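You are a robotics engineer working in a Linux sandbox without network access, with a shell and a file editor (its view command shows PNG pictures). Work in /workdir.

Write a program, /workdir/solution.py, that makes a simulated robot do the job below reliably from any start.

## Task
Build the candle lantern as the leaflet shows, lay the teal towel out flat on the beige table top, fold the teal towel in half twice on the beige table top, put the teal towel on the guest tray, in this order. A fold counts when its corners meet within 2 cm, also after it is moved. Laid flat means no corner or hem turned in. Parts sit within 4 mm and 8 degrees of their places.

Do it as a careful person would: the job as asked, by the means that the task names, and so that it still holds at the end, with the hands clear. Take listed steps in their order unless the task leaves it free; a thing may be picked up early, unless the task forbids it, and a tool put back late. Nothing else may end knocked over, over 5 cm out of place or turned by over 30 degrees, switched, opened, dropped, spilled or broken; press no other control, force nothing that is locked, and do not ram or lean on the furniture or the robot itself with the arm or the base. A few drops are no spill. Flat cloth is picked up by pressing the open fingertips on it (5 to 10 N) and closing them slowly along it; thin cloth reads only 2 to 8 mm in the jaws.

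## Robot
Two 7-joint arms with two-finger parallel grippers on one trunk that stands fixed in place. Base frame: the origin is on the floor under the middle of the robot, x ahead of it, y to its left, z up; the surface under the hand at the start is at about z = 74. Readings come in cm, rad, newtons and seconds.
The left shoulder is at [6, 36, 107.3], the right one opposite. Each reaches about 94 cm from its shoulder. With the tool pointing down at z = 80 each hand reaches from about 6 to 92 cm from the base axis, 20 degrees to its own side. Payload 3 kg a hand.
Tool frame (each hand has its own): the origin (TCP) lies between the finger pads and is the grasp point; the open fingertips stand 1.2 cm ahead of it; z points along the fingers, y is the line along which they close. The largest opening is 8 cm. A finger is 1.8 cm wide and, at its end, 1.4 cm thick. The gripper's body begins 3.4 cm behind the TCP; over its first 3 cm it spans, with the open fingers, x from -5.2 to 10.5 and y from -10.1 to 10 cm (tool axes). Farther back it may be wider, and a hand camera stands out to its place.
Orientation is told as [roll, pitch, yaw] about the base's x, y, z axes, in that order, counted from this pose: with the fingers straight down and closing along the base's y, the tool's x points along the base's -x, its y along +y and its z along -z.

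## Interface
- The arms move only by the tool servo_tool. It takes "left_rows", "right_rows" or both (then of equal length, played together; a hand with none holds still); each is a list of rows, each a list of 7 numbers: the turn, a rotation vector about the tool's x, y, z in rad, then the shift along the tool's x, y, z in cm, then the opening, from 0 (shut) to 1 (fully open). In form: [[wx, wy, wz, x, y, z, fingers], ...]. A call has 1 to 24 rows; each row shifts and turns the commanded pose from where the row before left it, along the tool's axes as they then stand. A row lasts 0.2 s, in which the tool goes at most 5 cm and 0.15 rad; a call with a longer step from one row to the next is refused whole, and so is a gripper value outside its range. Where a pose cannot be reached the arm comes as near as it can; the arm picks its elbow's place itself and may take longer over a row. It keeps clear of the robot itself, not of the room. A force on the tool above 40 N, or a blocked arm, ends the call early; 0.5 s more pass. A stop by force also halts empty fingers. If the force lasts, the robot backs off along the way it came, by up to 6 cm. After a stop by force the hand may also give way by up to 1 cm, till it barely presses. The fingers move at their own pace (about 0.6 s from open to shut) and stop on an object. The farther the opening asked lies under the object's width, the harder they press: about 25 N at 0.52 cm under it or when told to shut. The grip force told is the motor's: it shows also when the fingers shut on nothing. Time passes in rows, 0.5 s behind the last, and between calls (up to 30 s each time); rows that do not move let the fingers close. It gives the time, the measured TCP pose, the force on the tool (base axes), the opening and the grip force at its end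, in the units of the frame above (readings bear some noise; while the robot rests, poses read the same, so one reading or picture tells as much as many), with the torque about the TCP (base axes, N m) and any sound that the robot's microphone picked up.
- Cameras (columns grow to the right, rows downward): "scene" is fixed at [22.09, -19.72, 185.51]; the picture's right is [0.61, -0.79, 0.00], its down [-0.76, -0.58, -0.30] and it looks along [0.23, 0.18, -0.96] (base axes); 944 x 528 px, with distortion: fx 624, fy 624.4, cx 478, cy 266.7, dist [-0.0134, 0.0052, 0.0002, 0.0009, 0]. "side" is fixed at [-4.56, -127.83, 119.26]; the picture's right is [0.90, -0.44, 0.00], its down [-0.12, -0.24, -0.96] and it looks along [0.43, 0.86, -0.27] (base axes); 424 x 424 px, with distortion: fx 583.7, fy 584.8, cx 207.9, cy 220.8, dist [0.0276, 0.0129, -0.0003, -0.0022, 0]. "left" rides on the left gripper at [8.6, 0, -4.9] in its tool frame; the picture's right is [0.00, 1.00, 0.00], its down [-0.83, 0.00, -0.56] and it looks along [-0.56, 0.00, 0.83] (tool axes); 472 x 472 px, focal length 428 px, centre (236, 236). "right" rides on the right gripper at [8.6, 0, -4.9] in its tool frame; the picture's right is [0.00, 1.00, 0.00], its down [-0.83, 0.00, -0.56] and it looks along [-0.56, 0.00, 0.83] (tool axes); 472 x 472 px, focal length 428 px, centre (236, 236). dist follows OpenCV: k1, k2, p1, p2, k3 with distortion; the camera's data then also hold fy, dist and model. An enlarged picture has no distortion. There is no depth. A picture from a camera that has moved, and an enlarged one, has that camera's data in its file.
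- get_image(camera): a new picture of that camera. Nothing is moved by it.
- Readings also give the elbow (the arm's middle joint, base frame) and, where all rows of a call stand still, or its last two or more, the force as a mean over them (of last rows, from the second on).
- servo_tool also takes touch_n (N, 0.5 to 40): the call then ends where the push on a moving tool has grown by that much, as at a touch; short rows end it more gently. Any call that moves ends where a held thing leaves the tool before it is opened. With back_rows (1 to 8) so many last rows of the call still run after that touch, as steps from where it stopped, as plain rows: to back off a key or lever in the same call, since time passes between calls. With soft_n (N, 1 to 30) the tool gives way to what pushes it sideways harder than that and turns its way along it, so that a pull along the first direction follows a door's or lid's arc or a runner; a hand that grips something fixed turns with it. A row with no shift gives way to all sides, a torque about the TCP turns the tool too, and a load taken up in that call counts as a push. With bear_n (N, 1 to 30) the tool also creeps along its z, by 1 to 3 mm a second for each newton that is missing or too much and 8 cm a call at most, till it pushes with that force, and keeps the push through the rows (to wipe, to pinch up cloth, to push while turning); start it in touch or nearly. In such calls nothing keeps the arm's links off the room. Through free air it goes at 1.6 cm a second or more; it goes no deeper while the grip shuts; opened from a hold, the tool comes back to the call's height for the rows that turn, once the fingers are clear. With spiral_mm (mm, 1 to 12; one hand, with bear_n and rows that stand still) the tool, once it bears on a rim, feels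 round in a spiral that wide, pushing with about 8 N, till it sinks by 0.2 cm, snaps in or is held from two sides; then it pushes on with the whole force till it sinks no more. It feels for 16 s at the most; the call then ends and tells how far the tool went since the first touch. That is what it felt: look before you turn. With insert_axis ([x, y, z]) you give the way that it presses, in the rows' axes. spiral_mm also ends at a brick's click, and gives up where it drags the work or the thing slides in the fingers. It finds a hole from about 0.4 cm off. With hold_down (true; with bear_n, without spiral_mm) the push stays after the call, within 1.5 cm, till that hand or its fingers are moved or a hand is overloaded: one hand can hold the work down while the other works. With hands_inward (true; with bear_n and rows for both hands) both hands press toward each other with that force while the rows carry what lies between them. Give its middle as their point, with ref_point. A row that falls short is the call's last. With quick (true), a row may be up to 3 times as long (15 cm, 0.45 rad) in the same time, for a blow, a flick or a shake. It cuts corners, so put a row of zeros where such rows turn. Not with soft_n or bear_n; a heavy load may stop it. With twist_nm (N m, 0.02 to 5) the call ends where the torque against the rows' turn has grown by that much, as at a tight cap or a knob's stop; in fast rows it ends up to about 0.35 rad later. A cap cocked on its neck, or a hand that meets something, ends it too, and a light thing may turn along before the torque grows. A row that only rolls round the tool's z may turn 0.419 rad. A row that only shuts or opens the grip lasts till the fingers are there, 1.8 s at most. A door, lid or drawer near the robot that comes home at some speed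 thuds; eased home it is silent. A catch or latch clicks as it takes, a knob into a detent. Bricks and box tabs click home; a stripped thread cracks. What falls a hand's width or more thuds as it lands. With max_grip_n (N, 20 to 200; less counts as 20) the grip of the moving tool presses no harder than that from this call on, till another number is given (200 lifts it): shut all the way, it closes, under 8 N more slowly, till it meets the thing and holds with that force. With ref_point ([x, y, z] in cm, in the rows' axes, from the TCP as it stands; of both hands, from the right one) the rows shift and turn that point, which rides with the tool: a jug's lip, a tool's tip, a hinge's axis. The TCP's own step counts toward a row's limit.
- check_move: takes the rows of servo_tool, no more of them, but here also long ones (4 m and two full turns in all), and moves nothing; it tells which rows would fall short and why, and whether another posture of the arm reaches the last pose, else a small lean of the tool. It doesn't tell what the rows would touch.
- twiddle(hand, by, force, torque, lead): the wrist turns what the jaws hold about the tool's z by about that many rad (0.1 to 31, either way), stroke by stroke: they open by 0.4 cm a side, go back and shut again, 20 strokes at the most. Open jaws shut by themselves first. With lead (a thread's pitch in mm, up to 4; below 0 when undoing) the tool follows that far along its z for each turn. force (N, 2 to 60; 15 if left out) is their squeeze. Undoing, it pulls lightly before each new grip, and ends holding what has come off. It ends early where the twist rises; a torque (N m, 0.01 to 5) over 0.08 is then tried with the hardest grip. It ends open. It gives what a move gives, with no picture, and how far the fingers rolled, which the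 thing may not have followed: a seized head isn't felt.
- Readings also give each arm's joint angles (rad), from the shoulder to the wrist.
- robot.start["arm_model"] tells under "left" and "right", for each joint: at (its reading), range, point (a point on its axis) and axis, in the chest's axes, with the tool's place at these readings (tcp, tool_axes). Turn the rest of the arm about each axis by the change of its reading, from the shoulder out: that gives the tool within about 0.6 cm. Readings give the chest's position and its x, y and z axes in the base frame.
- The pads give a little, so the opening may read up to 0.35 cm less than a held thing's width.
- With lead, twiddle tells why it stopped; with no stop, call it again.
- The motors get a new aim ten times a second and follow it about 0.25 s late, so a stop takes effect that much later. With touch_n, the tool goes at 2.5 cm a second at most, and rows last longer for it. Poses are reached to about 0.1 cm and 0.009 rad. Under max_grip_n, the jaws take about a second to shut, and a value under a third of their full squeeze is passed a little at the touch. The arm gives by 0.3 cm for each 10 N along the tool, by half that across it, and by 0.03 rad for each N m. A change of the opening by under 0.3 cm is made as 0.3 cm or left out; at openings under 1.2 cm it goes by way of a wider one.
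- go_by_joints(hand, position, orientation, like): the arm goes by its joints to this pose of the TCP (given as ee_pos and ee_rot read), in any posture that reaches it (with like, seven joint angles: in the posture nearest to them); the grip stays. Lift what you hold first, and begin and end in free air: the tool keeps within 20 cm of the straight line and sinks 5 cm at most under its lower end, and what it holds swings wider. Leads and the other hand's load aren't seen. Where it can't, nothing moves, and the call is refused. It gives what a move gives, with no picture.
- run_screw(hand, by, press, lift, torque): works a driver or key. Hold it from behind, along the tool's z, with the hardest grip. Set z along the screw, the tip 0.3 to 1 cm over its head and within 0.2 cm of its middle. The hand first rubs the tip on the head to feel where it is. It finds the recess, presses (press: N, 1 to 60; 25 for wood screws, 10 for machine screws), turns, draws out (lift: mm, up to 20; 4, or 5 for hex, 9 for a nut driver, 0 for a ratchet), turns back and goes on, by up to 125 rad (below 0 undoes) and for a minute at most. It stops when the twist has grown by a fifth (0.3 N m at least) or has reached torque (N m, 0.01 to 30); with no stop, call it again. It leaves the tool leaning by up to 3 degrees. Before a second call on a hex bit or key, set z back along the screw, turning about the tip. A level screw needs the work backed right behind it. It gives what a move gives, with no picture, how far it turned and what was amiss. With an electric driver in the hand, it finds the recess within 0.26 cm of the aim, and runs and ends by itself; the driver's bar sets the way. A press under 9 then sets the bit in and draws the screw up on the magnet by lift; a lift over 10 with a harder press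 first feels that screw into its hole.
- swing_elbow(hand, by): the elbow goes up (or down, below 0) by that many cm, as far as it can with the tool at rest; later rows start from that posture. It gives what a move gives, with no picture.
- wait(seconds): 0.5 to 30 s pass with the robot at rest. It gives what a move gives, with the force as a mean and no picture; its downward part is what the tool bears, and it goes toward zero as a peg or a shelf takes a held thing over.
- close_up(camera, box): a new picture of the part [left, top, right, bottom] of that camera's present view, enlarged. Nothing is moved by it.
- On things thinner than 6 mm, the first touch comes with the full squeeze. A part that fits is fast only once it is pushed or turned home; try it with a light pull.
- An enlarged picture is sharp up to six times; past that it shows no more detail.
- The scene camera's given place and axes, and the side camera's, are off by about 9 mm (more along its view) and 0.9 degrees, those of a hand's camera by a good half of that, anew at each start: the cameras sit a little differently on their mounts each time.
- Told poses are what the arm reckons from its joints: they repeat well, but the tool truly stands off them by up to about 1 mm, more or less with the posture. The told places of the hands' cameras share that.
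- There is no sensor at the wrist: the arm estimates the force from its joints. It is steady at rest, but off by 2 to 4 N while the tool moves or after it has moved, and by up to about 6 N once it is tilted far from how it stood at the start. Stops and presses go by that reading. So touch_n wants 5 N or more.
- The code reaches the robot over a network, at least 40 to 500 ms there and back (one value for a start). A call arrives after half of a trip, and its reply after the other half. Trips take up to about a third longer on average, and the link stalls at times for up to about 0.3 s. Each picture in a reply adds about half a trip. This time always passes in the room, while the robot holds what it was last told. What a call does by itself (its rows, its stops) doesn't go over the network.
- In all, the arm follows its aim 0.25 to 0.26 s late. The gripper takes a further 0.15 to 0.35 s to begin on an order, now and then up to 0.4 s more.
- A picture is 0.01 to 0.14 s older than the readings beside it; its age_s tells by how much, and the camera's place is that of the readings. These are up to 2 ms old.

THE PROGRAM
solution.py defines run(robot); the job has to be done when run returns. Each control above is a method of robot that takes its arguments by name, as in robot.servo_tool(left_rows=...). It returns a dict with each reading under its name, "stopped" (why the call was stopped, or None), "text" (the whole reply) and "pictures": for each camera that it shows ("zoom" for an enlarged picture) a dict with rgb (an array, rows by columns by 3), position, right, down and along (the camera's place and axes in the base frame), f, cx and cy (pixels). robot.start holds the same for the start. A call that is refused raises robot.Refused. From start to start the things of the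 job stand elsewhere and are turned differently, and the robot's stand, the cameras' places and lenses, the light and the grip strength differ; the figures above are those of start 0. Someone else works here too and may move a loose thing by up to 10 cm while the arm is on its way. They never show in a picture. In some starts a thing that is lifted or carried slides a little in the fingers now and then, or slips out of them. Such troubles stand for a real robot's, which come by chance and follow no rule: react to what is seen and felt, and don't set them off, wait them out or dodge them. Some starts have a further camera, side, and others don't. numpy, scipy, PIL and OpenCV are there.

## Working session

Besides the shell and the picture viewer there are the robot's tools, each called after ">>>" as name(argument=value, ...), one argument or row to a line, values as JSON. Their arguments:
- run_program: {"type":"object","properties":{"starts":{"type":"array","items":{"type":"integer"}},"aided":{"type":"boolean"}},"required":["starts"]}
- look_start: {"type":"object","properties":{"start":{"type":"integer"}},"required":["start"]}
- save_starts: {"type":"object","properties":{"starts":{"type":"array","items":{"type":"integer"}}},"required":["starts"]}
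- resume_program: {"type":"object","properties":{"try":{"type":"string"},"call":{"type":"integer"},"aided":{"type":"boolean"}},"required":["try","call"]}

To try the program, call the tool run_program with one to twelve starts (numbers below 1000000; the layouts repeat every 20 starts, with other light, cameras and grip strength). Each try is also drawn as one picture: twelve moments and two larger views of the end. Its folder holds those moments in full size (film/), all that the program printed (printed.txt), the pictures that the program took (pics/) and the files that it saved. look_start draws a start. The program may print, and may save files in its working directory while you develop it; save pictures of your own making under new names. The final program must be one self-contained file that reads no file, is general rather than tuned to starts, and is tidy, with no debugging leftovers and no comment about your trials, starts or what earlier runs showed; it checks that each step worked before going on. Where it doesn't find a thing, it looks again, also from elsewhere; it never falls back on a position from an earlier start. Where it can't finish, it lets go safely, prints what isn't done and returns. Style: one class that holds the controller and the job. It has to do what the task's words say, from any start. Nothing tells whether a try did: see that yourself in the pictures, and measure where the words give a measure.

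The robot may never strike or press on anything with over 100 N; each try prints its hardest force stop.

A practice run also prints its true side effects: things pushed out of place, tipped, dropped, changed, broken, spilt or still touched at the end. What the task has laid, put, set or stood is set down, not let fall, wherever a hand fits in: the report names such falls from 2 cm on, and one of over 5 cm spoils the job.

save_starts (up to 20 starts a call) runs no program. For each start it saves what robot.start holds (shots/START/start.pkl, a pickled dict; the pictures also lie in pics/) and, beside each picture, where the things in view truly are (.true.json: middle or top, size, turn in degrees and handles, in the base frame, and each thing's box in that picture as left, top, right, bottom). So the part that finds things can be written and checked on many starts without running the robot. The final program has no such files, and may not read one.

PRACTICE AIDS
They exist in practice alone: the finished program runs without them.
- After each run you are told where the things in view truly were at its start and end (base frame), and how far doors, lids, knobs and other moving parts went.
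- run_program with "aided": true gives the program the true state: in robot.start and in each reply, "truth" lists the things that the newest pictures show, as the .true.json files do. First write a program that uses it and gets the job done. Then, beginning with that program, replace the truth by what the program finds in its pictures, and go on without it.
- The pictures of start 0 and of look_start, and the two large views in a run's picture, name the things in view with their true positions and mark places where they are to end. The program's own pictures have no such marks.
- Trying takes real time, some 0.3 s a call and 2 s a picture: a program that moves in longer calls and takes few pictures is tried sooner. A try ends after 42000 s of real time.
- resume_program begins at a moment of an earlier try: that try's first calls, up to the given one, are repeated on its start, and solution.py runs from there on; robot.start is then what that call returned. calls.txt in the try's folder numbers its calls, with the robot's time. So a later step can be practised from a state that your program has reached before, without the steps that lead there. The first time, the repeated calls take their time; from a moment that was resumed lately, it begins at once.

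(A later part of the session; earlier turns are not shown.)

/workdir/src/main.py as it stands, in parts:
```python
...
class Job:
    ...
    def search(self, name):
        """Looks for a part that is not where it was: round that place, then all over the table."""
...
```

```bash
cd /workdir && for s in 159 142 154 153; do echo == $s; grep "second_fold\|'pinch'\|turn_out" runs/045_start$s/arm.txt | awk '{print}' | grep -n "second_fold" | head -3 | cut -c1-330; done; grep -n "" runs/045_start159/arm.txt | sed -n 165,200p | cut -c1-300
```

```text
== 159
22:231 454.7 ['second_fold'] [55.78, 18.61, 90.0] [19.59, 32.4, 136.8] [0.2, 0.3, -1.6] 5.41 [55.96, 2.39, 90.01] [16.18, -15.39, 130.49] [-0.3, 1.0, 1.4] 5.41 [0.195, 0.19, 0.106, 2.339, 0.403, 0.579, -1.6]
27:236 466.5 ['second_fold'] [55.85, 18.65, 77.53] [31.51, 50.41, 121.8] [1.0, 1.7, -0.5] 0.71 [55.98, 2.32, 77.55] [22.2, -12.0, 122.41] [-0.1, 0.5, 1.5] 0.88 [-0.749, 0.955, 0.969, 2.11, -0.721, 0.771, -0.866]
55:352 759.3 ['second_fold'] [56.01, 18.17, 90.11] [20.41, 34.68, 136.59] [0.7, 0.0, -1.1] 5.37 [55.84, 2.29, 89.96] [13.5, -12.0, 128.1] [0.3, 1.1, 0.1] 5.37 [-0.173, 0.218, 0.475, 2.335, 0.281, 0.559, -1.531]
== 142
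31:235 476.2 ['second_fold'] [51.52, 13.69, 90.03] [17.8, 32.0, 137.5] [-1.2, 0.0, 1.0] 5.36 [51.19, -1.98, 90.11] [15.7, -21.9, 135.1] [0.1, 1.9, 0.0] 5.36 [0.14, 0.14, 0.286, 2.428, 0.391, 0.511, -1.497]
36:240 490.1 ['second_fold'] [31.62, 14.51, 77.96] [27.11, 47.21, 129.61] [-0.8, -1.5, 2.3] 0.95 [31.72, -2.05, 78.02] [13.0, -18.39, 133.91] [0.8, 1.4, 0.4] 0.77 [-0.771, 0.648, 0.942, 2.745, -1.695, 0.265, 0.161]
== 154
27:289 635.3 ['second_fold'] [69.71, 12.89, 90.07] [29.1, 30.77, 129.69] [0.3, 0.3, 0.2] 5.4 [70.1, -3.02, 90.03] [33.8, -34.29, 124.4] [-0.5, 0.0, 0.9] 5.4 [0.168, 0.56, 0.155, 1.763, 0.234, 0.759, -1.415]
32:294 649.0 ['second_fold'] [49.86, 13.05, 78.13] [26.41, 30.99, 132.31] [0.6, -3.5, 2.1] 0.52 [50.12, -3.47, 78.1] [30.61, -33.19, 128.52] [-0.5, 3.5, 1.4] 0.74 [0.099, 0.454, 0.363, 2.436, 0.4, 0.182, -1.52]
81:473 1114.3 ['second_fold'] [69.48, 12.76, 90.02] [29.0, 30.68, 129.8] [0.3, -0.6, -1.0] 5.4 [69.73, -2.88, 89.86] [25.8, -16.62, 124.6] [0.4, -0.1, 0.2] 5.4 [0.176, 0.557, 0.15, 1.77, 0.232, 0.759, -1.408]
== 153
39:313 696.0 ['second_fold'] [69.45, 11.72, 90.15] [29.59, 31.89, 129.5] [-0.1, -0.7, -2.2] 5.41 [69.1, -3.96, 89.9] [27.71, -22.41, 127.59] [1.0, 0.1, 0.9] 5.41 [0.079, 0.578, 0.278, 1.754, 0.131, 0.763, -1.37]
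44:318 708.6 ['second_fold'] [49.7, 13.03, 78.07] [27.0, 32.4, 132.09] [0.9, -3.9, 1.1] 1.25 [49.67, -3.22, 78.16] [23.4, -21.5, 130.82] [0.9, 5.1, 2.4] 0.8 [0.007, 0.469, 0.429, 2.443, 0.25, 0.18, -1.452]
165:216 410.9 ['look_at_towel'] [57.98, 40.18, 118.07] [10.1, 36.19, 139.7] [-0.6, 0.8, -0.8] 7.99 [45.23, -0.22, 124.25] [12.3, -21.41, 135.79] [-0.5, 0.8, 0.1] 7.99 [-0.101, -0.131, 0.019, 1.937, 0.002, 1.332, -0.08]
166:218 414.7 ['first_fold'] [55.97, 5.98, 92.02] [24.89, 28.92, 132.89] [-0.3, 1.7, 0.0] 5.98 [32.97, -5.59, 91.93] [-7.8, -21.09, 132.8] [-0.4, 0.6, 1.0] 5.98 [0.241, 0.421, 0.295, 1.885, -0.01, 1.08, 0.468]
167:219 416.6 ['pinch'] [56.29, -0.22, 77.21] [31.39, 24.1, 124.1] [0.5, 2.5, -0.1] 5.98 [32.85, 0.5, 77.21] [-1.5, -10.69, 126.6] [-1.9, -0.3, 0.2] 5.98 [0.361, 0.782, 0.26, 1.723, -0.077, 0.876, 0.56]
168:220 418.2 ['pinch'] [56.38, -0.14, 75.77] [31.82, 23.91, 123.3] [-0.1, -0.1, 3.6] 5.98 [32.84, 0.51, 75.72] [-1.09, -9.9, 125.59] [-1.4, 1.0, 4.4] 5.98 [0.365, 0.81, 0.253, 1.714, -0.082, 0.853, 0.559]
169:221 427.8 ['pinch'] [56.35, -0.21, 75.7] [31.69, 23.82, 123.3] [-0.4, 3.7, 10.2] 0.48 [32.81, 0.47, 75.66] [-1.09, -9.9, 125.59] [-1.2, 1.7, 9.4] 0.65 [0.372, 0.812, 0.248, 1.714, -0.084, 0.852, 0.572]
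170:222 429.6 ['pinch'] [56.16, -0.07, 77.17] [31.31, 24.09, 124.2] [0.1, 1.5, -2.3] 0.44 [32.77, 0.5, 77.29] [-1.5, -10.81, 126.71] [-0.5, 0.6, 0.1] 0.44 [0.367, 0.778, 0.253, 1.728, -0.077, 0.876, 0.569]
171:223 434.5 ['first_fold'] [57.12, 30.9, 98.07] [19.81, 33.2, 136.81] [0.9, 0.6, -2.1] 0.44 [34.06, 31.07, 98.09] [0.5, -9.8, 126.01] [-0.5, 0.4, 1.7] 0.44 [0.187, 0.19, 0.024, 2.037, -0.337, 1.274, 0.368]
172:224 436.6 ['first_fold'] [57.13, 30.9, 98.08] [19.81, 33.2, 136.81] [0.8, 0.5, -2.2] 0.44 [34.06, 31.07, 98.1] [0.5, -9.8, 126.01] [-0.5, 0.4, 1.6] 0.44 [0.187, 0.19, 0.024, 2.037, -0.337, 1.274, 0.368]
173:225 439.3 ['first_fold'] [57.08, 1.08, 76.96] [31.51, 22.4, 122.6] [0.3, 2.0, -0.3] 0.44 [33.98, 1.04, 76.96] [0.8, -10.72, 127.29] [-0.4, 2.4, 1.2] 0.44 [0.429, 0.833, 0.211, 1.6, -0.223, 1.061, 0.721]
174:226 442.6 ['release'] [57.06, 1.18, 77.21] [31.38, 22.62, 122.8] [0.2, 0.7, -1.0] 4.05 [33.93, 1.15, 77.16] [0.81, -10.79, 127.41] [0.4, 2.5, 0.4] 4.05 [0.422, 0.826, 0.215, 1.609, -0.218, 1.058, 0.712]
175:227 444.0 ['first_fold'] [57.07, 1.2, 85.2] [29.21, 23.89, 126.89] [0.0, 1.1, -2.4] 4.05 [33.91, 1.09, 85.05] [0.2, -16.92, 133.1] [-0.3, 1.0, 0.1] 4.05 [0.408, 0.677, 0.236, 1.635, -0.187, 1.176, 0.695]
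176:228 447.9 ['look_at_towel'] [57.86, 40.01, 118.05] [9.9, 36.5, 139.7] [0.9, 0.5, -1.9] 7.99 [33.91, 1.11, 85.05] [0.2, -16.8, 133.11] [0.0, 2.7, 1.2] 4.05 [-0.023, -0.136, -0.051, 1.943, -0.007, 1.332, -0.072]
177:229 450.6 ['look_at_towel'] [57.87, 40.05, 118.07] [9.9, 36.5, 139.7] [0.1, 1.2, -2.0] 7.99 [48.95, 10.98, 116.27] [18.21, -14.5, 128.7] [-1.3, 0.5, 0.8] 7.99 [-0.023, -0.136, -0.051, 1.943, -0.007, 1.332, -0.072]
178:231 454.7 ['second_fold'] [55.78, 18.61, 90.0] [19.59, 32.4, 136.8] [0.2, 0.3, -1.6] 5.41 [55.96, 2.39, 90.01] [16.18, -15.39, 130.49] [-0.3, 1.0, 1.4] 5.41 [0.195, 0.19, 0.106, 2.339, 0.403, 0.579, -1.6]
179:232 456.6 ['pinch'] [58.7, 18.85, 77.66] [29.8, 33.0, 129.5] [2.3, 2.0, -2.0] 5.41 [58.76, 2.22, 77.68] [22.08, -11.69, 122.12] [-0.4, 1.4, 0.8] 5.41 [0.047, 0.572, 0.225, 2.14, 0.304, 0.504, -1.587]
180:233 458.4 ['pinch'] [58.71, 18.75, 75.88] [30.91, 33.5, 128.3] [1.9, 1.6, -0.3] 5.41 [58.69, 2.17, 75.86] [22.59, -11.3, 120.9] [0.1, 2.0, 2.6] 5.41 [0.019, 0.621, 0.251, 2.122, 0.279, 0.48, -1.578]
181:234 462.7 ['pinch'] [57.02, 18.71, 75.8] [30.99, 33.61, 128.2] [3.9, 2.4, 8.3] 0.78 [57.12, 2.18, 75.85] [23.29, -11.79, 120.82] [1.2, 0.5, 8.9] 1.22 [0.014, 0.627, 0.248, 2.091, 0.274, 0.628, -1.541]
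182:235 464.4 ['pinch'] [55.85, 18.67, 77.37] [29.7, 33.81, 129.59] [1.7, 1.5, -2.1] 0.71 [55.97, 2.25, 77.47] [22.22, -11.99, 122.3] [-0.4, 1.9, 0.1] 0.88 [0.005, 0.569, 0.262, 2.142, 0.283, 0.642, -1.539]
183:236 466.5 ['second_fold'] [55.85, 18.65, 77.53] [31.51, 50.41, 121.8] [1.0, 1.7, -0.5] 0.71 [55.98, 2.32, 77.55] [22.2, -12.0, 122.41] [-0.1, 0.5, 1.5] 0.88 [-0.749, 0.955, 0.969, 2.11, -0.721, 0.771, -0.866]
184:237 467.7 ['let_go'] [55.83, 18.66, 77.58] [31.51, 50.5, 121.78] [0.0, 1.9, -1.3] 3.74 [55.96, 2.27, 77.51] [22.22, -11.9, 122.4] [-0.6, 1.7, 2.0] 0.88 [-0.752, 0.955, 0.97, 2.11, -0.716, 0.773, -0.873]
185:238 469.4 ['raise_elbow'] [55.93, 18.73, 77.51] [30.31, 36.79, 129.2] [0.3, 1.3, -1.2] 3.74 [55.96, 2.31, 77.51] [22.2, -12.01, 122.39] [0.9, 1.7, -0.1] 0.88 [-0.175, 0.6, 0.429, 2.147, 0.094, 0.627, -1.407]
186:239 473.9 ['let_go'] [57.78, 40.25, 117.95] [10.01, 34.8, 139.72] [1.6, -0.2, -2.3] 7.99 [55.95, 2.33, 77.51] [22.19, -11.9, 122.3] [-0.3, 0.7, 1.3] 0.88 [-0.466, -0.147, 0.358, 1.946, 0.056, 1.332, -0.12]
187:240 475.3 ['let_go'] [58.06, 40.14, 118.0] [10.11, 36.19, 139.71] [0.6, 0.7, -1.0] 7.99 [55.96, 2.33, 77.51] [22.21, -11.91, 122.41] [0.2, 0.2, 1.4] 0.88 [-0.11, -0.129, 0.028, 1.937, 0.007, 1.333, -0.079]
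188:241 479.1 ['let_go'] [58.04, 40.13, 118.02] [10.11, 36.19, 139.71] [0.0, -0.3, 0.0] 7.99 [45.95, 5.99, 99.98] [4.7, -15.01, 132.32] [0.1, 0.6, 0.3] 0.82 [-0.112, -0.129, 0.028, 1.937, 0.007, 1.333, -0.079]
189:242 481.7 ['let_go'] [58.04, 40.13, 118.02] [10.11, 36.19, 139.71] [0.4, 0.6, -1.2] 7.99 [46.0, -12.05, 83.06] [9.5, -14.08, 131.29] [-0.6, 0.6, -1.1] 0.82 [-0.11, -0.129, 0.03, 1.937, 0.007, 1.332, -0.079]
190:243 484.6 ['let_go'] [58.04, 40.14, 118.02] [10.11, 36.19, 139.71] [0.4, 0.5, -1.3] 7.99 [46.05, -12.0, 77.95] [11.61, -11.49, 128.2] [-0.5, -0.4, 1.8] 0.82 [-0.112, -0.129, 0.028, 1.937, 0.007, 1.333, -0.079]
191:244 487.0 ['release'] [58.04, 40.13, 118.02] [10.11, 36.19, 139.71] [0.4, 0.5, -1.2] 7.99 [46.06, -12.03, 78.19] [11.5, -11.58, 128.29] [-0.4, -0.5, -1.5] 4.01 [-0.11, -0.129, 0.028, 1.937, 0.007, 1.333, -0.079]
192:245 488.2 ['let_go'] [58.04, 40.13, 118.02] [10.11, 36.19, 139.71] [0.3, 0.5, -1.1] 7.99 [46.05, -12.03, 78.19] [11.5, -11.58, 128.29] [-0.5, -0.3, -1.3] 7.0 [-0.11, -0.129, 0.028, 1.937, 0.007, 1.333, -0.079]
193:246 491.6 ['let_go'] [58.04, 40.12, 118.02] [10.11, 36.19, 139.71] [1.5, 1.1, -1.5] 7.99 [57.79, -38.0, 118.14] [10.49, -28.6, 138.8] [-1.5, 0.9, -0.6] 7.99 [-0.11, -0.129, 0.03, 1.937, 0.007, 1.333, -0.079]
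194:247 494.2 ['let_go'] [58.04, 40.13, 118.01] [10.11, 36.19, 139.71] [-0.2, 0.8, -1.5] 7.99 [57.92, -38.03, 117.99] [9.9, -35.99, 139.69] [-1.8, 0.4, 1.7] 7.99 [-0.11, -0.129, 0.028, 1.937, 0.007, 1.333, -0.079]
195:248 496.8 ['look_at_towel'] [58.01, 40.13, 118.04] [10.11, 36.19, 139.71] [1.6, 0.3, -1.7] 7.99 [45.21, -0.02, 124.24] [17.1, -29.5, 137.3] [-0.2, -0.5, 0.5] 7.99 [-0.112, -0.129, 0.028, 1.937, 0.007, 1.332, -0.079]
196:250 499.8 ['take_tip'] [58.03, 40.13, 118.03] [10.11, 36.19, 139.71] [1.2, 0.1, -1.4] 7.99 [55.21, -10.3, 89.85] [21.91, -31.1, 135.41] [-1.8, 1.4, 0.5] 7.99 [-0.11, -0.129, 0.028, 1.937, 0.007, 1.333, -0.079]
197:252 501.5 ['pinch'] [58.03, 40.14, 118.02] [10.11, 36.19, 139.71] [1.1, -0.1, -1.1] 7.99 [54.21, -9.42, 80.53] [26.99, -29.4, 131.51] [-0.4, 1.1, 0.2] 5.0 [-0.11, -0.129, 0.028, 1.937, 0.007, 1.332, -0.079]
198:253 504.3 ['pinch'] [58.03, 40.13, 118.02] [10.11, 36.19, 139.71] [0.9, 0.9, -0.4] 7.99 [54.27, -9.5, 76.6] [29.0, -28.5, 129.2] [0.0, 1.8, 3.8] 5.0 [-0.11, -0.129, 0.028, 1.937, 0.007, 1.333, -0.079]
199:254 514.3 ['pinch'] [58.01, 40.14, 118.03] [10.11, 36.19, 139.71] [0.7, 1.8, 0.0] 7.99 [54.15, -9.47, 76.36] [29.09, -28.41, 129.09] [-1.9, 0.3, 9.7] 0.61 [-0.11, -0.129, 0.028, 1.937, 0.007, 1.333, -0.079]
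200:255 516.0 ['pinch'] [58.04, 40.13, 118.02] [10.11, 36.19, 139.71] [1.1, 1.6, -0.6] 7.99 [54.05, -9.55, 77.98] [28.19, -28.8, 130.11] [-1.3, 1.9, -0.3] 0.41 [-0.11, -0.129, 0.028, 1.937, 0.007, 1.333, -0.079]
```

```bash
cd /workdir && python3 - <<'E'
import glob,re,ast
for d in sorted(glob.glob('runs/04[45]_start*')):
    try: L=open(d+'/arm.txt').read().splitlines()
    except: continue
    out=[]
    for i,l in enumerate(L):
        if "['second_fold']" in l:
            v=[ast.literal_eval(x) for x in re.findall(r'\[[-\d., ]+\]',l)]
            if v[0][2]<80:
                out.append(f"L{v[0][0]:.0f},{v[0][1]:.0f} elb{v[1][1]:.0f} q4 {v[-1][3]:.2f} q6 {v[-1][5]:.2f}")
    print(d[-3:],int(d[-3:])%20,out)
E
```

```text
120 0 ['L42,8 elb29 q4 2.58 q6 0.07']
122 2 []
123 3 ['L45,8 elb31 q4 2.45 q6 0.26']
124 4 []
126 6 []
128 8 ['L33,9 elb27 q4 2.71 q6 0.12']
129 9 ['L38,8 elb30 q4 2.66 q6 -0.01']
131 11 []
133 13 ['L49,11 elb33 q4 2.46 q6 0.14']
134 14 []
135 15 []
138 18 ['L48,9 elb30 q4 2.38 q6 0.33']
141 1 ['L39,7 elb28 q4 2.62 q6 0.03']
142 2 ['L32,15 elb47 q4 2.75 q6 0.27']
143 3 ['L44,9 elb30 q4 2.53 q6 0.09', 'L44,9 elb30 q4 2.54 q6 0.08']
144 4 ['L33,8 elb28 q4 2.72 q6 -0.14', 'L33,9 elb29 q4 2.79 q6 -0.14']
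145 5 ['L47,10 elb30 q4 2.47 q6 0.13', 'L47,9 elb32 q4 2.47 q6 0.12']
147 7 ['L42,8 elb30 q4 2.59 q6 0.04']
148 8 ['L32,9 elb28 q4 2.71 q6 -0.11']
151 11 ['L42,9 elb29 q4 2.58 q6 0.07']
153 13 ['L50,13 elb32 q4 2.44 q6 0.18']
154 14 ['L50,13 elb31 q4 2.44 q6 0.18', 'L50,13 elb32 q4 2.44 q6 0.17']
156 16 ['L42,8 elb30 q4 2.59 q6 0.05', 'L42,8 elb30 q4 2.59 q6 0.03']
159 19 ['L56,19 elb50 q4 2.11 q6 0.77', 'L56,17 elb50 q4 2.08 q6 0.81', 'L56,18 elb50 q4 2.10 q6 0.78']
```

```bash
cd /workdir && python3 - <<'E'
import glob,re,ast
for d in sorted(glob.glob('runs/04[345]_start*')):
    log=open(d+'/log.txt').read().splitlines()
    try: A={int(l.split()[0]):l for l in open(d+'/arm.txt')}
    except: A={}
    for i,l in enumerate(log):
        if '!!' in l and 'limit' in l:
            n=int(re.search(r'#(\d+)',l).group(1))
            nxt=[x for x in log[i+1:i+12] if 'pinch' not in x[:25] and '!!' not in x][:1]
            print(d[-3:],l[:75].strip(),'| next:',nxt[0][:40] if nxt else '')
            for k in (n-1,n):
                if k in A: print('      ',A[k].strip()[:260])
E
grep -h "force\|N " runs/045_start159/calls.txt | head -5; sed -n 270,273p runs/045_start159/calls.txt | cut -c1-400
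```

```text
104 !! #215 stopped in row 8 (left hand): the force on the tool passed its l | next: 441s #215 spread_by_edge  -> RAISED stop
       214 439.1 ['pinch'] [26.96, 26.1, 78.14] [16.39, 31.69, 138.02] [0.4, 0.8, 1.6] 4.39 [22.94, -10.9, 78.26] [10.31, -23.1, 136.99] [-1.6, 1.1, 0.3] 4.39 [0.117, 0.103, 0.386, 2.95, -0.846, 0.55, 0.077]
       215 441.2 ['pinch'] [26.96, 26.0, 75.79] [20.31, 31.39, 136.31] [0.7, -1.0, 0.5] 4.39 [22.95, -11.07, 75.79] [12.7, -20.29, 135.09] [-0.9, 1.1, 0.3] 4.39 [0.133, 0.229, 0.328, 2.897, -1.014, 0.532, 0.216]
106 !! #360 stopped in row 8 (right hand): the force on the tool passed its | next: 756s #364  stretch  -> 40.48  | L[61.8 2
       359 745.6 ['pinch'] [40.16, 21.18, 75.44] [23.28, 27.89, 133.81] [2.5, 0.6, 0.2] 4.42 [40.4, -17.32, 75.42] [26.01, -32.6, 132.88] [0.0, -1.5, 3.4] 4.35 [0.508, 0.37, -0.162, 2.772, -0.38, -0.082, -0.829]
       360 747.8 ['pinch'] [39.96, 21.16, 75.53] [23.2, 28.09, 133.92] [2.7, 0.0, 2.0] 2.26 [40.81, -17.43, 75.45] [26.12, -32.8, 132.8] [-0.7, -0.6, 3.6] 2.58 [0.501, 0.365, -0.157, 2.777, -0.387, -0.077, -0.829]
113 !! #227 stopped in row 7 (right hand): the force on the tool passed its | next: 492s #231  stretch  -> 38.93  | L[68.6 2
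       226 479.7 ['pinch'] [48.75, 26.58, 75.6] [26.7, 34.31, 132.51] [3.4, 0.0, 1.2] 4.39 [47.46, -11.73, 75.47] [25.5, -25.7, 131.41] [-0.2, -1.3, 2.4] 4.39 [0.059, 0.433, 0.065, 2.571, -0.494, 0.066, -0.997]
       227 481.8 ['pinch'] [49.24, 26.48, 75.53] [26.9, 34.22, 132.31] [1.6, -0.1, 2.5] 3.2 [47.73, -11.59, 75.44] [25.8, -25.92, 131.31] [0.5, -2.4, 3.3] 3.33 [0.061, 0.442, 0.066, 2.553, -0.49, 0.082, -0.995]
113 !! #244 stopped in row 7 (left hand): the force on the tool passed its l | next: 533s #248  stretch  -> 39.47  | L[68.7 2
       243 521.3 ['pinch'] [48.42, 26.51, 75.53] [26.1, 31.81, 132.72] [3.2, -0.4, 1.7] 4.39 [47.6, -12.22, 75.52] [25.81, -26.49, 131.5] [1.4, -2.3, -2.3] 4.39 [0.213, 0.426, -0.016, 2.601, -0.147, 0.038, -1.257]
       244 523.4 ['pinch'] [48.83, 26.29, 75.49] [26.2, 31.6, 132.59] [1.0, 0.3, 3.5] 2.79 [48.01, -12.06, 75.45] [26.11, -26.61, 131.29] [-1.7, -1.8, 1.0] 2.82 [0.225, 0.431, -0.023, 2.585, -0.15, 0.052, -1.255]
120 !! #62 stopped in row 4 (left hand): the force on the tool passed its li | next: 110s #62 set_down left -> RAISED stopped
       61 108.5 ['set_down'] [47.27, 13.42, 85.37] [18.49, 29.89, 136.89] [1.3, 0.5, -0.5] 5.75 [58.07, -37.96, 117.81] [9.99, -36.5, 139.68] [-1.0, 0.7, -0.4] 8.0 [0.403, 0.185, 0.093, 2.501, -0.038, 0.457, 0.92]
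       62 110.1 ['set_down'] [47.83, 13.37, 80.71] [22.09, 28.31, 134.61] [1.7, -0.1, 0.7] 5.78 [58.07, -37.98, 117.81] [10.09, -36.52, 139.71] [-0.9, -0.7, 0.1] 8.0 [0.414, 0.325, 0.072, 2.471, -0.07, 0.344, 0.935]
120 !! #65 stopped in row 4 (left hand): the force on the tool passed its li | next: 114s #65  set_down left -> RAISED stoppe
       64 112.5 ['set_down'] [47.42, 13.5, 85.27] [18.5, 29.92, 136.81] [2.3, -0.3, -2.4] 5.75 [58.1, -37.94, 117.8] [10.12, -36.53, 139.7] [-0.2, 1.0, 0.1] 8.0 [0.401, 0.187, 0.091, 2.503, -0.038, 0.445, 0.927]
       65 114.0 ['set_down'] [47.43, 13.58, 80.63] [22.01, 28.4, 134.8] [1.2, -0.4, -1.4] 5.8 [58.07, -37.97, 117.81] [10.0, -36.48, 139.72] [0.2, 1.0, -0.2] 8.0 [0.412, 0.318, 0.072, 2.489, -0.066, 0.33, 0.944]
120 !! #67 stopped in row 4 (left hand): the force on the tool passed its li | next: 117s #67  set_down left -> RAISED stoppe
       66 115.4 ['set_down'] [47.4, 13.45, 85.34] [18.51, 29.81, 136.82] [1.9, 0.1, -0.8] 5.8 [58.1, -37.94, 117.8] [10.1, -36.49, 139.7] [0.1, 0.5, -0.4] 8.0 [0.405, 0.187, 0.089, 2.499, -0.045, 0.454, 0.934]
       67 117.3 ['set_down'] [47.75, 13.44, 80.3] [22.29, 28.1, 134.5] [2.0, -0.1, 0.3] 5.75 [58.09, -37.97, 117.81] [10.1, -36.49, 139.7] [-0.9, 0.2, -0.1] 8.0 [0.422, 0.333, 0.063, 2.475, -0.084, 0.328, 0.962]
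120 !! #69 stopped in row 4 (left hand): the force on the tool passed its li | next: 120s #69  set_down left -> RAISED stoppe
       68 118.7 ['set_down'] [47.39, 13.44, 85.17] [18.58, 29.79, 136.81] [2.2, 1.4, -1.0] 5.75 [58.1, -37.94, 117.8] [10.1, -36.49, 139.7] [-0.2, 0.1, -0.8] 8.0 [0.41, 0.19, 0.084, 2.501, -0.052, 0.443, 0.941]
       69 120.3 ['set_down'] [47.41, 13.47, 80.29] [22.19, 28.09, 134.6] [0.8, 0.1, -0.4] 5.75 [58.09, -37.96, 117.8] [10.1, -36.49, 139.7] [0.0, 0.3, -0.3] 8.0 [0.424, 0.328, 0.063, 2.484, -0.086, 0.325, 0.965]
122 !! #63 stopped in row 4 (left hand): the force on the tool passed its li | next: 100s #63 set_down left -> RAISED stopped
       62 98.8 ['set_down'] [39.97, 13.34, 85.31] [14.5, 30.91, 138.41] [1.2, 1.7, -1.2] 5.65 [57.88, -38.02, 117.78] [9.92, -36.78, 139.7] [0.0, 1.1, -0.9] 8.0 [0.323, 0.054, 0.258, 2.698, -0.035, 0.396, 0.609]
       63 100.2 ['set_down'] [40.21, 13.32, 80.69] [19.19, 29.4, 136.4] [1.1, 0.4, 0.6] 5.6 [57.88, -38.05, 117.76] [9.99, -36.79, 139.7] [-0.5, 0.0, -0.5] 8.0 [0.353, 0.215, 0.197, 2.676, -0.175, 0.262, 0.71]
122 !! #66 stopped in row 4 (left hand): the force on the tool passed its li | next: 104s #66  set_down left -> RAISED stoppe
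       65 102.4 ['set_down'] [39.98, 13.39, 85.32] [14.5, 31.01, 138.39] [2.3, 1.9, -1.0] 5.6 [57.88, -38.0, 117.78] [9.99, -36.79, 139.7] [-0.5, -0.7, -0.3] 8.0 [0.318, 0.054, 0.262, 2.7, -0.045, 0.394, 0.618]
       66 103.8 ['set_down'] [40.05, 13.33, 80.81] [19.08, 29.49, 136.49] [1.9, -0.4, 2.0] 5.6 [57.86, -38.06, 117.81] [9.9, -36.8, 139.7] [-1.7, 0.2, -2.2] 8.0 [0.342, 0.209, 0.209, 2.677, -0.173, 0.267, 0.71]
122 !! #68 stopped in row 4 (left hand): the force on the tool passed its li | next: 106s #68  set_down left -> RAISED stoppe
       67 105.0 ['set_down'] [40.0, 13.37, 85.14] [14.7, 30.91, 138.39] [0.3, 1.9, -2.6] 5.6 [57.87, -38.03, 117.77] [10.0, -36.82, 139.69] [0.0, 0.0, -0.5] 8.0 [0.307, 0.059, 0.272, 2.698, -0.049, 0.393, 0.621]
       68 106.3 ['set_down'] [40.06, 13.39, 80.51] [19.4, 29.51, 136.4] [0.4, 1.4, 1.0] 5.6 [57.85, -38.05, 117.77] [10.0, -36.82, 139.69] [-1.6, 0.4, -1.3] 8.0 [0.333, 0.22, 0.215, 2.679, -0.161, 0.253, 0.696]
122 !! #70 stopped in row 4 (left hand): the force on the tool passed its li | next: 109s #70  set_down left -> RAISED stoppe
       69 107.6 ['set_down'] [39.97, 13.41, 85.36] [14.5, 31.0, 138.37] [1.8, 0.6, -0.9] 5.6 [57.85, -38.03, 117.78] [10.0, -36.82, 139.69] [-1.0, -0.7, -1.3] 8.0 [0.297, 0.054, 0.283, 2.697, -0.033, 0.403, 0.607]
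       70 108.9 ['set_down'] [40.31, 13.2, 80.64] [19.39, 29.62, 136.4] [0.8, -0.1, -1.4] 5.6 [57.84, -38.04, 117.78] [10.0, -36.82, 139.69] [-0.7, 0.3, -0.9] 8.0 [0.323, 0.222, 0.223, 2.669, -0.171, 0.267, 0.705]
123 !! #62 stopped in row 4 (left hand): the force on the tool passed its li | next: 112s #62 set_down left -> RAISED stopped
       61 109.9 ['set_down'] [51.25, 12.6, 85.16] [21.21, 29.71, 135.49] [1.0, -0.5, -1.3] 5.72 [58.01, -37.98, 117.92] [10.09, -36.49, 139.72] [-0.6, -0.3, 0.6] 7.99 [0.314, 0.274, 0.154, 2.368, -0.091, 0.503, 0.541]
       62 111.8 ['set_down'] [51.9, 12.32, 79.41] [25.08, 28.1, 132.6] [1.6, -1.8, -0.2] 5.72 [58.0, -37.98, 117.92] [10.09, -36.49, 139.72] [-1.5, 0.3, 0.8] 7.99 [0.351, 0.433, 0.108, 2.332, -0.15, 0.367, 0.586]
126 !! #77 stopped in row 3 (left hand): the force on the tool passed its li | next: 137s #77 set_down left -> RAISED stopped
       76 135.4 ['set_down'] [51.46, 13.37, 79.38] [22.79, 24.48, 132.9] [-7.0, 5.4, 38.3] 5.59 [57.93, -37.94, 118.02] [9.88, -36.59, 139.72] [0.0, -3.2, 0.6] 8.0 [0.677, 0.421, -0.19, 2.438, 0.0, 0.148, 0.506]
       77 136.7 ['set_down'] [51.51, 13.38, 79.38] [22.72, 24.4, 132.91] [-2.4, -0.2, 5.2] 5.59 [58.01, -37.95, 117.99] [9.88, -36.59, 139.72] [-1.2, -3.1, -0.6] 8.0 [0.684, 0.419, -0.197, 2.438, -0.003, 0.15, 0.511]
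126 !! #80 stopped in row 4 (left hand): the force on the tool passed its li | next: 141s #80  set_down left -> RAISED stoppe
       79 139.3 ['set_down'] [51.19, 13.58, 85.22] [18.61, 26.61, 135.91] [-1.1, -1.4, 1.0] 5.59 [58.01, -37.92, 117.98] [9.88, -36.59, 139.72] [-0.3, -3.4, -0.5] 8.0 [0.812, 0.255, -0.33, 2.468, -0.082, 0.309, 0.775]
       80 141.0 ['set_down'] [51.18, 13.41, 79.31] [22.1, 23.61, 132.79] [-0.1, 0.8, 1.7] 5.59 [58.01, -37.93, 117.98] [9.88, -36.59, 139.72] [-0.3, -3.6, -0.7] 8.0 [0.763, 0.422, -0.264, 2.438, -0.021, 0.173, 0.75]
126 !! #82 stopped in row 4 (left hand): the force on the tool passed its li | next: 144s #82  set_down left -> RAISED stoppe
       81 142.4 ['set_down'] [51.22, 13.5, 85.28] [18.61, 26.6, 135.91] [0.3, 1.1, -1.1] 5.59 [58.03, -37.92, 117.97] [9.88, -36.59, 139.72] [-0.6, -3.8, -0.8] 8.0 [0.813, 0.253, -0.33, 2.466, -0.082, 0.312, 0.777]
       82 144.0 ['set_down'] [51.24, 13.42, 79.29] [22.2, 23.6, 132.79] [-1.8, 0.7, 2.2] 5.59 [58.01, -37.95, 117.98] [9.88, -36.59, 139.72] [-0.9, -3.2, -1.5] 8.0 [0.761, 0.424, -0.262, 2.436, -0.021, 0.173, 0.747]
126 !! #84 stopped in row 4 (left hand): the force on the tool passed its li | next: 147s #84  set_down left -> RAISED stoppe
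       83 145.5 ['set_down'] [51.19, 13.6, 85.26] [18.6, 26.61, 136.0] [0.0, -0.1, -2.5] 5.59 [58.03, -37.92, 117.97] [9.88, -36.59, 139.72] [-0.5, -2.6, -1.9] 8.0 [0.813, 0.251, -0.33, 2.47, -0.084, 0.309, 0.777]
       84 147.1 ['set_down'] [51.26, 13.43, 79.23] [22.21, 23.6, 132.8] [-2.0, -1.9, -0.5] 5.59 [58.02, -37.94, 117.97] [9.88, -36.59, 139.72] [-1.1, -2.6, -2.0] 8.0 [0.759, 0.426, -0.262, 2.436, -0.019, 0.171, 0.745]
126 !! #349 stopped in row 10 (left hand): the force on the tool passed its | next: 668s #349  spread 47.5 25.5 5.0 -> RAISE
       348 665.1 ['spread'] [75.17, 25.67, 100.78] [26.01, 28.29, 131.9] [-1.4, 0.1, -0.2] 0.63 [75.15, -21.83, 100.71] [29.7, -34.51, 129.7] [-0.5, -2.5, 0.6] 0.4 [0.538, 0.48, -0.452, 1.66, 0.23, 0.906, 0.016]
       349 667.9 ['spread'] [48.29, 25.69, 79.29] [21.81, 27.98, 134.79] [0.6, -2.5, 9.3] 0.63 [48.19, -21.64, 79.05] [24.01, -33.8, 134.5] [0.5, -1.6, 0.2] 0.4 [0.579, 0.321, -0.234, 2.655, 0.396, 0.042, -0.033]
131 !! #272 stopped in row 6 (right hand): the force on the tool passed its | next: 507s #277  stretch  -> 40.73  | L[58.7 2
       271 495.3 ['pinch'] [33.7, 26.45, 75.51] [7.21, 11.59, 128.89] [0.3, 0.5, 0.4] 4.39 [37.16, -12.36, 75.5] [26.0, -31.31, 132.69] [0.3, -0.7, 2.2] 4.39 [-1.339, -0.681, 2.169, 2.805, 1.827, 0.494, -2.374]
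       272 497.1 ['pinch'] [34.07, 26.49, 75.45] [7.31, 11.31, 128.7] [-0.2, -0.5, 4.1] 3.02 [37.48, -12.3, 75.47] [26.12, -31.4, 132.59] [0.2, -1.3, 3.5] 2.34 [-1.346, -0.693, 2.169, 2.796, 1.827, 0.499, -2.367]
135 !! #67 stopped in row 4 (left hand): the force on the tool passed its li | next: 127s #67 set_down left -> RAISED stopped
       66 125.4 ['set_down'] [47.3, 12.44, 85.29] [18.59, 29.3, 136.7] [-1.1, -0.7, -2.4] 5.7 [58.15, -37.9, 117.78] [10.09, -36.99, 139.71] [-0.9, 0.5, 0.2] 8.02 [0.445, 0.197, 0.07, 2.484, -0.031, 0.463, 0.543]
       67 127.2 ['set_down'] [47.64, 12.38, 79.36] [22.69, 26.78, 133.8] [-1.0, -0.8, 2.8] 5.59 [58.15, -37.9, 117.78] [10.09, -36.99, 139.71] [-1.4, -0.5, -0.2] 8.02 [0.501, 0.367, 0.012, 2.456, -0.033, 0.312, 0.546]
135 !! #70 stopped in row 4 (left hand): the force on the tool passed its li | next: 131s #70  set_down left -> RAISED stoppe
       69 129.7 ['set_down'] [47.16, 12.5, 85.25] [18.4, 29.12, 136.71] [-0.8, -0.8, -0.5] 5.59 [58.18, -37.88, 117.77] [10.09, -36.99, 139.71] [-1.0, -0.7, -0.5] 8.02 [0.496, 0.194, 0.023, 2.492, -0.024, 0.452, 0.543]
       70 131.4 ['set_down'] [47.14, 12.57, 79.34] [22.5, 26.89, 134.0] [0.5, -1.2, -1.0] 5.59 [58.15, -37.9, 117.78] [10.09, -36.99, 139.71] [-1.2, -0.3, -0.3] 8.02 [0.496, 0.358, 0.017, 2.47, -0.035, 0.311, 0.55]
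135 !! #72 stopped in row 4 (left hand): the force on the tool passed its li | next: 134s #72  set_down left -> RAISED stoppe
       71 132.8 ['set_down'] [47.27, 12.44, 85.35] [18.39, 29.12, 136.69] [0.8, -1.3, -0.8] 5.59 [58.17, -37.88, 117.77] [10.09, -36.99, 139.71] [-1.1, -0.6, -0.8] 8.02 [0.489, 0.194, 0.028, 2.485, -0.023, 0.461, 0.539]
       72 134.5 ['set_down'] [47.28, 12.43, 79.35] [22.51, 26.9, 133.9] [-2.1, -0.3, 1.0] 5.59 [58.16, -37.89, 117.78] [10.09, -36.99, 139.71] [-0.4, -0.8, -0.6] 8.02 [0.494, 0.361, 0.019, 2.464, -0.038, 0.314, 0.553]
135 !! #74 stopped in row 4 (left hand): the force on the tool passed its li | next: 138s #74  set_down left -> RAISED stoppe
       73 136.0 ['set_down'] [47.22, 12.54, 85.24] [18.49, 29.2, 136.7] [0.4, 0.0, -2.6] 5.59 [58.17, -37.88, 117.77] [10.09, -36.99, 139.71] [-0.6, -0.2, -0.4] 8.02 [0.483, 0.195, 0.031, 2.489, -0.024, 0.456, 0.539]
       74 137.7 ['set_down'] [47.18, 12.48, 79.3] [22.59, 27.0, 133.98] [-0.3, -2.5, -0.3] 5.59 [58.16, -37.89, 117.77] [10.09, -36.99, 139.71] [-0.8, 0.1, -1.0] 8.02 [0.49, 0.361, 0.024, 2.468, -0.04, 0.312, 0.553]
135 !! #293 stopped in row 6 (right hand): the force on the tool passed its | next: 596s #297  stretch  -> 42.00  | L[62.5 2
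       292 584.7 ['pinch'] [40.85, 27.14, 75.49] [23.71, 29.89, 134.11] [0.6, -0.9, 1.6] 4.41 [42.15, -12.16, 75.55] [14.51, -14.61, 130.41] [0.1, -0.7, 0.3] 4.41 [0.347, 0.356, -0.033, 2.82, 0.183, -0.112, -1.405]
       293 586.7 ['pinch'] [41.29, 27.19, 75.48] [23.78, 30.09, 134.0] [-1.1, -1.7, 1.7] 3.34 [42.35, -12.29, 75.53] [14.62, -14.5, 130.29] [-1.8, -1.8, 1.2] 3.76 [0.332, 0.358, -0.028, 2.808, 0.176, -0.099, -1.407]
135 !! #311 stopped in row 6 (left hand): the force on the tool passed its l | next: 641s #315  stretch  -> 41.38  | L[62.5 2
       310 629.2 ['pinch'] [41.17, 26.4, 75.5] [23.99, 30.61, 134.02] [1.4, -1.6, 0.0] 4.41 [40.9, -13.19, 75.55] [13.4, -14.2, 130.5] [-1.4, -1.4, 0.4] 4.41 [0.335, 0.36, -0.106, 2.806, -0.211, -0.106, -1.129]
       311 631.1 ['pinch'] [41.22, 26.34, 75.47] [24.0, 30.5, 134.01] [0.5, -1.6, 3.2] 3.15 [40.99, -13.14, 75.5] [13.3, -14.09, 130.4] [-1.6, -1.2, 2.8] 3.34 [0.342, 0.36, -0.108, 2.803, -0.206, -0.096, -1.119]
135 !! #328 stopped in row 7 (right hand): the force on the tool passed its | next: 682s #332  stretch  -> 41.79  | L[62.4 2
       327 669.9 ['pinch'] [41.88, 27.41, 75.53] [24.2, 31.19, 134.0] [-1.1, -2.0, 0.3] 4.37 [41.49, -12.39, 75.52] [12.91, -13.51, 129.9] [-0.9, -0.9, 0.7] 4.41 [0.3, 0.361, -0.094, 2.796, -0.18, -0.099, -1.189]
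       328 672.0 ['pinch'] [42.24, 27.38, 75.55] [24.28, 31.4, 133.91] [0.0, -0.6, 2.1] 2.89 [41.83, -12.28, 75.53] [13.0, -13.41, 129.79] [-0.1, -1.6, 2.1] 2.89 [0.283, 0.361, -0.08, 2.78, -0.183, -0.075, -1.185]
135 !! #345 stopped in row 7 (left hand): the force on the tool passed its l | next: 724s #349  stretch  -> 41.53  | L[62.5 2
       344 712.4 ['pinch'] [41.64, 26.58, 75.5] [24.1, 30.81, 133.99] [-1.1, -1.6, 2.4] 4.41 [41.31, -12.61, 75.51] [12.71, -13.38, 129.89] [-0.7, -1.0, -0.5] 4.37 [0.323, 0.361, -0.101, 2.793, -0.211, -0.093, -1.138]
       345 714.5 ['pinch'] [42.12, 26.71, 75.46] [24.31, 31.0, 133.9] [0.5, -3.3, 4.1] 2.85 [41.64, -12.52, 75.51] [12.69, -13.3, 129.81] [-0.5, -1.4, 1.6] 2.81 [0.309, 0.365, -0.094, 2.78, -0.215, -0.077, -1.141]
135 !! #362 stopped in row 7 (right hand): the force on the tool passed its | next: 766s #367  stretch  -> 42.29  | L[62.5 2
       361 753.7 ['pinch'] [41.57, 27.16, 75.54] [24.21, 31.01, 134.0] [-0.2, -0.7, 0.9] 4.37 [41.8, -12.11, 75.54] [12.23, -12.81, 129.39] [-1.4, -0.8, 0.6] 4.37 [0.319, 0.36, -0.12, 2.8, -0.25, -0.101, -1.103]
       362 755.8 ['pinch'] [41.83, 27.09, 75.52] [24.2, 31.19, 133.99] [-1.0, -0.8, 1.4] 2.81 [42.1, -12.03, 75.52] [12.29, -12.7, 129.29] [-1.7, -1.0, 1.2] 3.65 [0.304, 0.36, -0.105, 2.786, -0.253, -0.073, -1.105]
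135 !! #363 stopped in row 5 (left hand): the force on the tool passed its l | next: 766s #367  stretch  -> 42.29  | L[62.5 2
       362 755.8 ['pinch'] [41.83, 27.09, 75.52] [24.2, 31.19, 133.99] [-1.0, -0.8, 1.4] 2.81 [42.1, -12.03, 75.52] [12.29, -12.7, 129.29] [-1.7, -1.0, 1.2] 3.65 [0.304, 0.36, -0.105, 2.786, -0.253, -0.073, -1.105]
       363 757.5 ['pinch'] [42.5, 27.06, 75.52] [24.39, 31.18, 133.9] [-1.3, -2.9, 2.8] 1.75 [42.86, -12.09, 75.62] [12.62, -12.6, 129.11] [-1.3, -0.4, 2.7] 1.44 [0.298, 0.367, -0.103, 2.772, -0.257, -0.079, -1.107]
141 !! #300 stopped in row 7 (left hand): the force on the tool passed its l | next: 681s #304  stretch  -> 39.42  | L[53.0 1
       299 668.3 ['pinch'] [31.33, 19.42, 75.49] [-0.4, 11.01, 127.4] [1.7, 1.0, 0.2] 4.37 [33.51, -18.9, 75.54] [25.3, -35.5, 133.59] [1.2, 0.1, 3.0] 4.4 [-1.045, -0.754, 2.131, 2.786, 1.791, 0.555, -2.101]
       300 670.2 ['pinch'] [31.77, 19.39, 75.55] [-0.29, 10.8, 127.23] [2.0, 1.1, 1.6] 2.74 [33.91, -18.77, 75.54] [25.31, -35.41, 133.6] [0.9, -1.4, 1.7] 2.66 [-1.052, -0.761, 2.128, 2.777, 1.777, 0.56, -2.096]
144 !! #344 stopped in row 9 (left hand): the force on the tool passed its l | next: 719s #349  stretch  -> 40.19  | L[53.1 2
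       343 707.9 ['pinch'] [24.43, 25.82, 75.6] [14.7, 23.91, 136.41] [-1.3, 2.7, 5.4] 4.39 [26.62, -12.22, 75.56] [15.41, -20.91, 134.67] [0.5, -0.7, 0.6] 4.37 [1.251, 0.239, -0.579, 2.988, -0.358, 0.358, -0.052]
       344 710.2 ['pinch'] [24.59, 25.99, 75.68] [14.78, 24.1, 136.39] [2.0, 2.3, 5.6] 2.16 [27.45, -12.12, 75.52] [15.99, -21.1, 134.58] [2.0, -0.1, 2.6] 2.16 [1.25, 0.237, -0.588, 2.988, -0.377, 0.358, -0.068]
145 !! #377 stopped in row 4 (left hand): the force on the tool passed its l | next: 813s #383  stretch  -> 39.86  | L[62.6 2
       376 800.6 ['pinch'] [40.87, 21.73, 75.45] [24.28, 29.79, 133.61] [-0.5, 0.4, 3.1] 4.39 [39.37, -16.59, 75.45] [25.98, -32.79, 132.89] [-0.1, -2.2, 2.2] 4.4 [0.387, 0.38, -0.143, 2.716, -0.764, -0.042, -0.583]
       377 801.9 ['pinch'] [40.67, 21.64, 75.41] [24.4, 29.91, 133.61] [0.0, -0.8, 2.8] 4.39 [39.43, -16.52, 75.45] [25.98, -32.79, 132.89] [2.8, -0.4, 3.9] 4.03 [0.375, 0.38, -0.131, 2.721, -0.763, -0.047, -0.586]
145 !! #378 stopped in row 4 (left hand): the force on the tool passed its l | next: 813s #383  stretch  -> 39.86  | L[62.6 2
       377 801.9 ['pinch'] [40.67, 21.64, 75.41] [24.4, 29.91, 133.61] [0.0, -0.8, 2.8] 4.39 [39.43, -16.52, 75.45] [25.98, -32.79, 132.89] [2.8, -0.4, 3.9] 4.03 [0.375, 0.38, -0.131, 2.721, -0.763, -0.047, -0.586]
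       378 803.2 ['pinch'] [41.15, 21.58, 75.49] [24.51, 30.1, 133.61] [-0.6, -1.3, 2.1] 2.99 [39.63, -16.56, 75.47] [25.98, -32.79, 132.89] [-0.3, -2.5, 4.3] 2.99 [0.356, 0.38, -0.112, 2.709, -0.757, -0.033, -0.597]
154 !! #261 stopped in row 9 (right hand): the force on the tool passed its | next: 564s #265  stretch  -> 41.02  | L[68.1 2
       260 552.1 ['pinch'] [44.37, 18.45, 75.5] [25.41, 29.79, 132.8] [-0.8, 1.4, 2.6] 4.37 [46.58, -19.9, 75.5] [27.9, -37.0, 131.51] [0.0, -0.8, 0.6] 4.4 [0.302, 0.419, 0.014, 2.597, -0.66, 0.061, -0.543]
       261 554.5 ['pinch'] [45.12, 18.37, 75.54] [25.71, 30.21, 132.7] [-1.9, 0.2, 4.3] 2.15 [47.1, -19.84, 75.45] [28.11, -37.1, 131.31] [-1.7, -0.7, 4.8] 2.11 [0.269, 0.426, 0.045, 2.578, -0.642, 0.077, -0.562]
154 !! #442 stopped in row 6 (right hand): the force on the tool passed its | next: 1042s #449  stretch  -> 41.79  | L[68.1 
       441 1027.1 ['pinch'] [45.8, 19.25, 75.62] [25.9, 30.7, 132.61] [0.3, -0.2, 1.5] 4.4 [46.64, -19.13, 75.5] [27.79, -35.6, 131.6] [0.2, -0.6, 0.0] 4.4 [0.237, 0.428, 0.052, 2.576, -0.613, 0.072, -0.658]
       442 1028.9 ['pinch'] [45.95, 19.24, 75.53] [25.93, 30.6, 132.61] [0.9, -0.8, 5.0] 3.18 [46.83, -18.99, 75.46] [27.88, -35.71, 131.49] [-0.7, -1.7, 2.8] 3.18 [0.243, 0.429, 0.052, 2.569, -0.613, 0.086, -0.656]
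154 !! #443 stopped in row 3 (right hand): the force on the tool passed its | next: 1042s #449  stretch  -> 41.79  | L[68.1 
       442 1028.9 ['pinch'] [45.95, 19.24, 75.53] [25.93, 30.6, 132.61] [0.9, -0.8, 5.0] 3.18 [46.83, -18.99, 75.46] [27.88, -35.71, 131.49] [-0.7, -1.7, 2.8] 3.18 [0.243, 0.429, 0.052, 2.569, -0.613, 0.086, -0.656]
       443 1030.3 ['pinch'] [46.5, 19.19, 75.61] [26.08, 30.78, 132.5] [0.5, -0.8, 2.5] 2.11 [47.26, -19.04, 75.47] [28.01, -35.69, 131.5] [-0.3, -1.8, 3.0] 2.22 [0.232, 0.435, 0.059, 2.555, -0.609, 0.091, -0.668]
156 !! #400 stopped in row 9 (right hand): the force on the tool passed its | next: 844s #400  take_tip right -> RAISED stop
       399 841.8 ['pinch'] [58.0, 41.98, 118.02] [10.22, 36.51, 139.71] [1.2, 0.1, -0.1] 7.97 [42.17, -34.82, 80.48] [18.4, -41.69, 137.0] [1.0, 0.3, -0.4] 4.97 [-0.12, -0.126, 0.007, 1.932, -0.002, 1.333, -0.113]
       400 844.1 ['pinch'] [57.99, 42.0, 118.01] [10.22, 36.51, 139.71] [-0.9, 0.0, 0.0] 7.97 [42.16, -34.8, 77.48] [21.9, -42.91, 135.0] [0.1, -1.1, 0.3] 4.97 [-0.12, -0.126, 0.007, 1.932, -0.002, 1.333, -0.113]
159 !! #271 stopped in row 5 (left hand): the force on the tool passed its l | next: 559s #274  take_tip left -> 0.00 
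       270 548.8 ['pinch'] [49.93, -2.66, 75.62] [29.9, 24.59, 126.51] [0.9, 0.3, -0.8] 5.98 [47.26, -29.01, 91.11] [11.31, -36.1, 139.48] [-0.6, 0.0, -0.5] 0.41 [0.335, 0.7, 0.36, 2.023, -0.503, 0.504, -0.759]
       271 550.4 ['pinch'] [49.89, -2.74, 75.22] [30.11, 24.58, 126.2] [0.3, -0.7, 0.3] 5.27 [47.26, -29.02, 91.11] [11.31, -36.1, 139.48] [-0.9, 0.2, 0.4] 0.41 [0.333, 0.712, 0.361, 2.018, -0.501, 0.499, -0.761]
270 548.8 s servo_tool
271 550.4 s servo_tool
272 555.9 s servo_tool
273 557.3 s servo_tool
```

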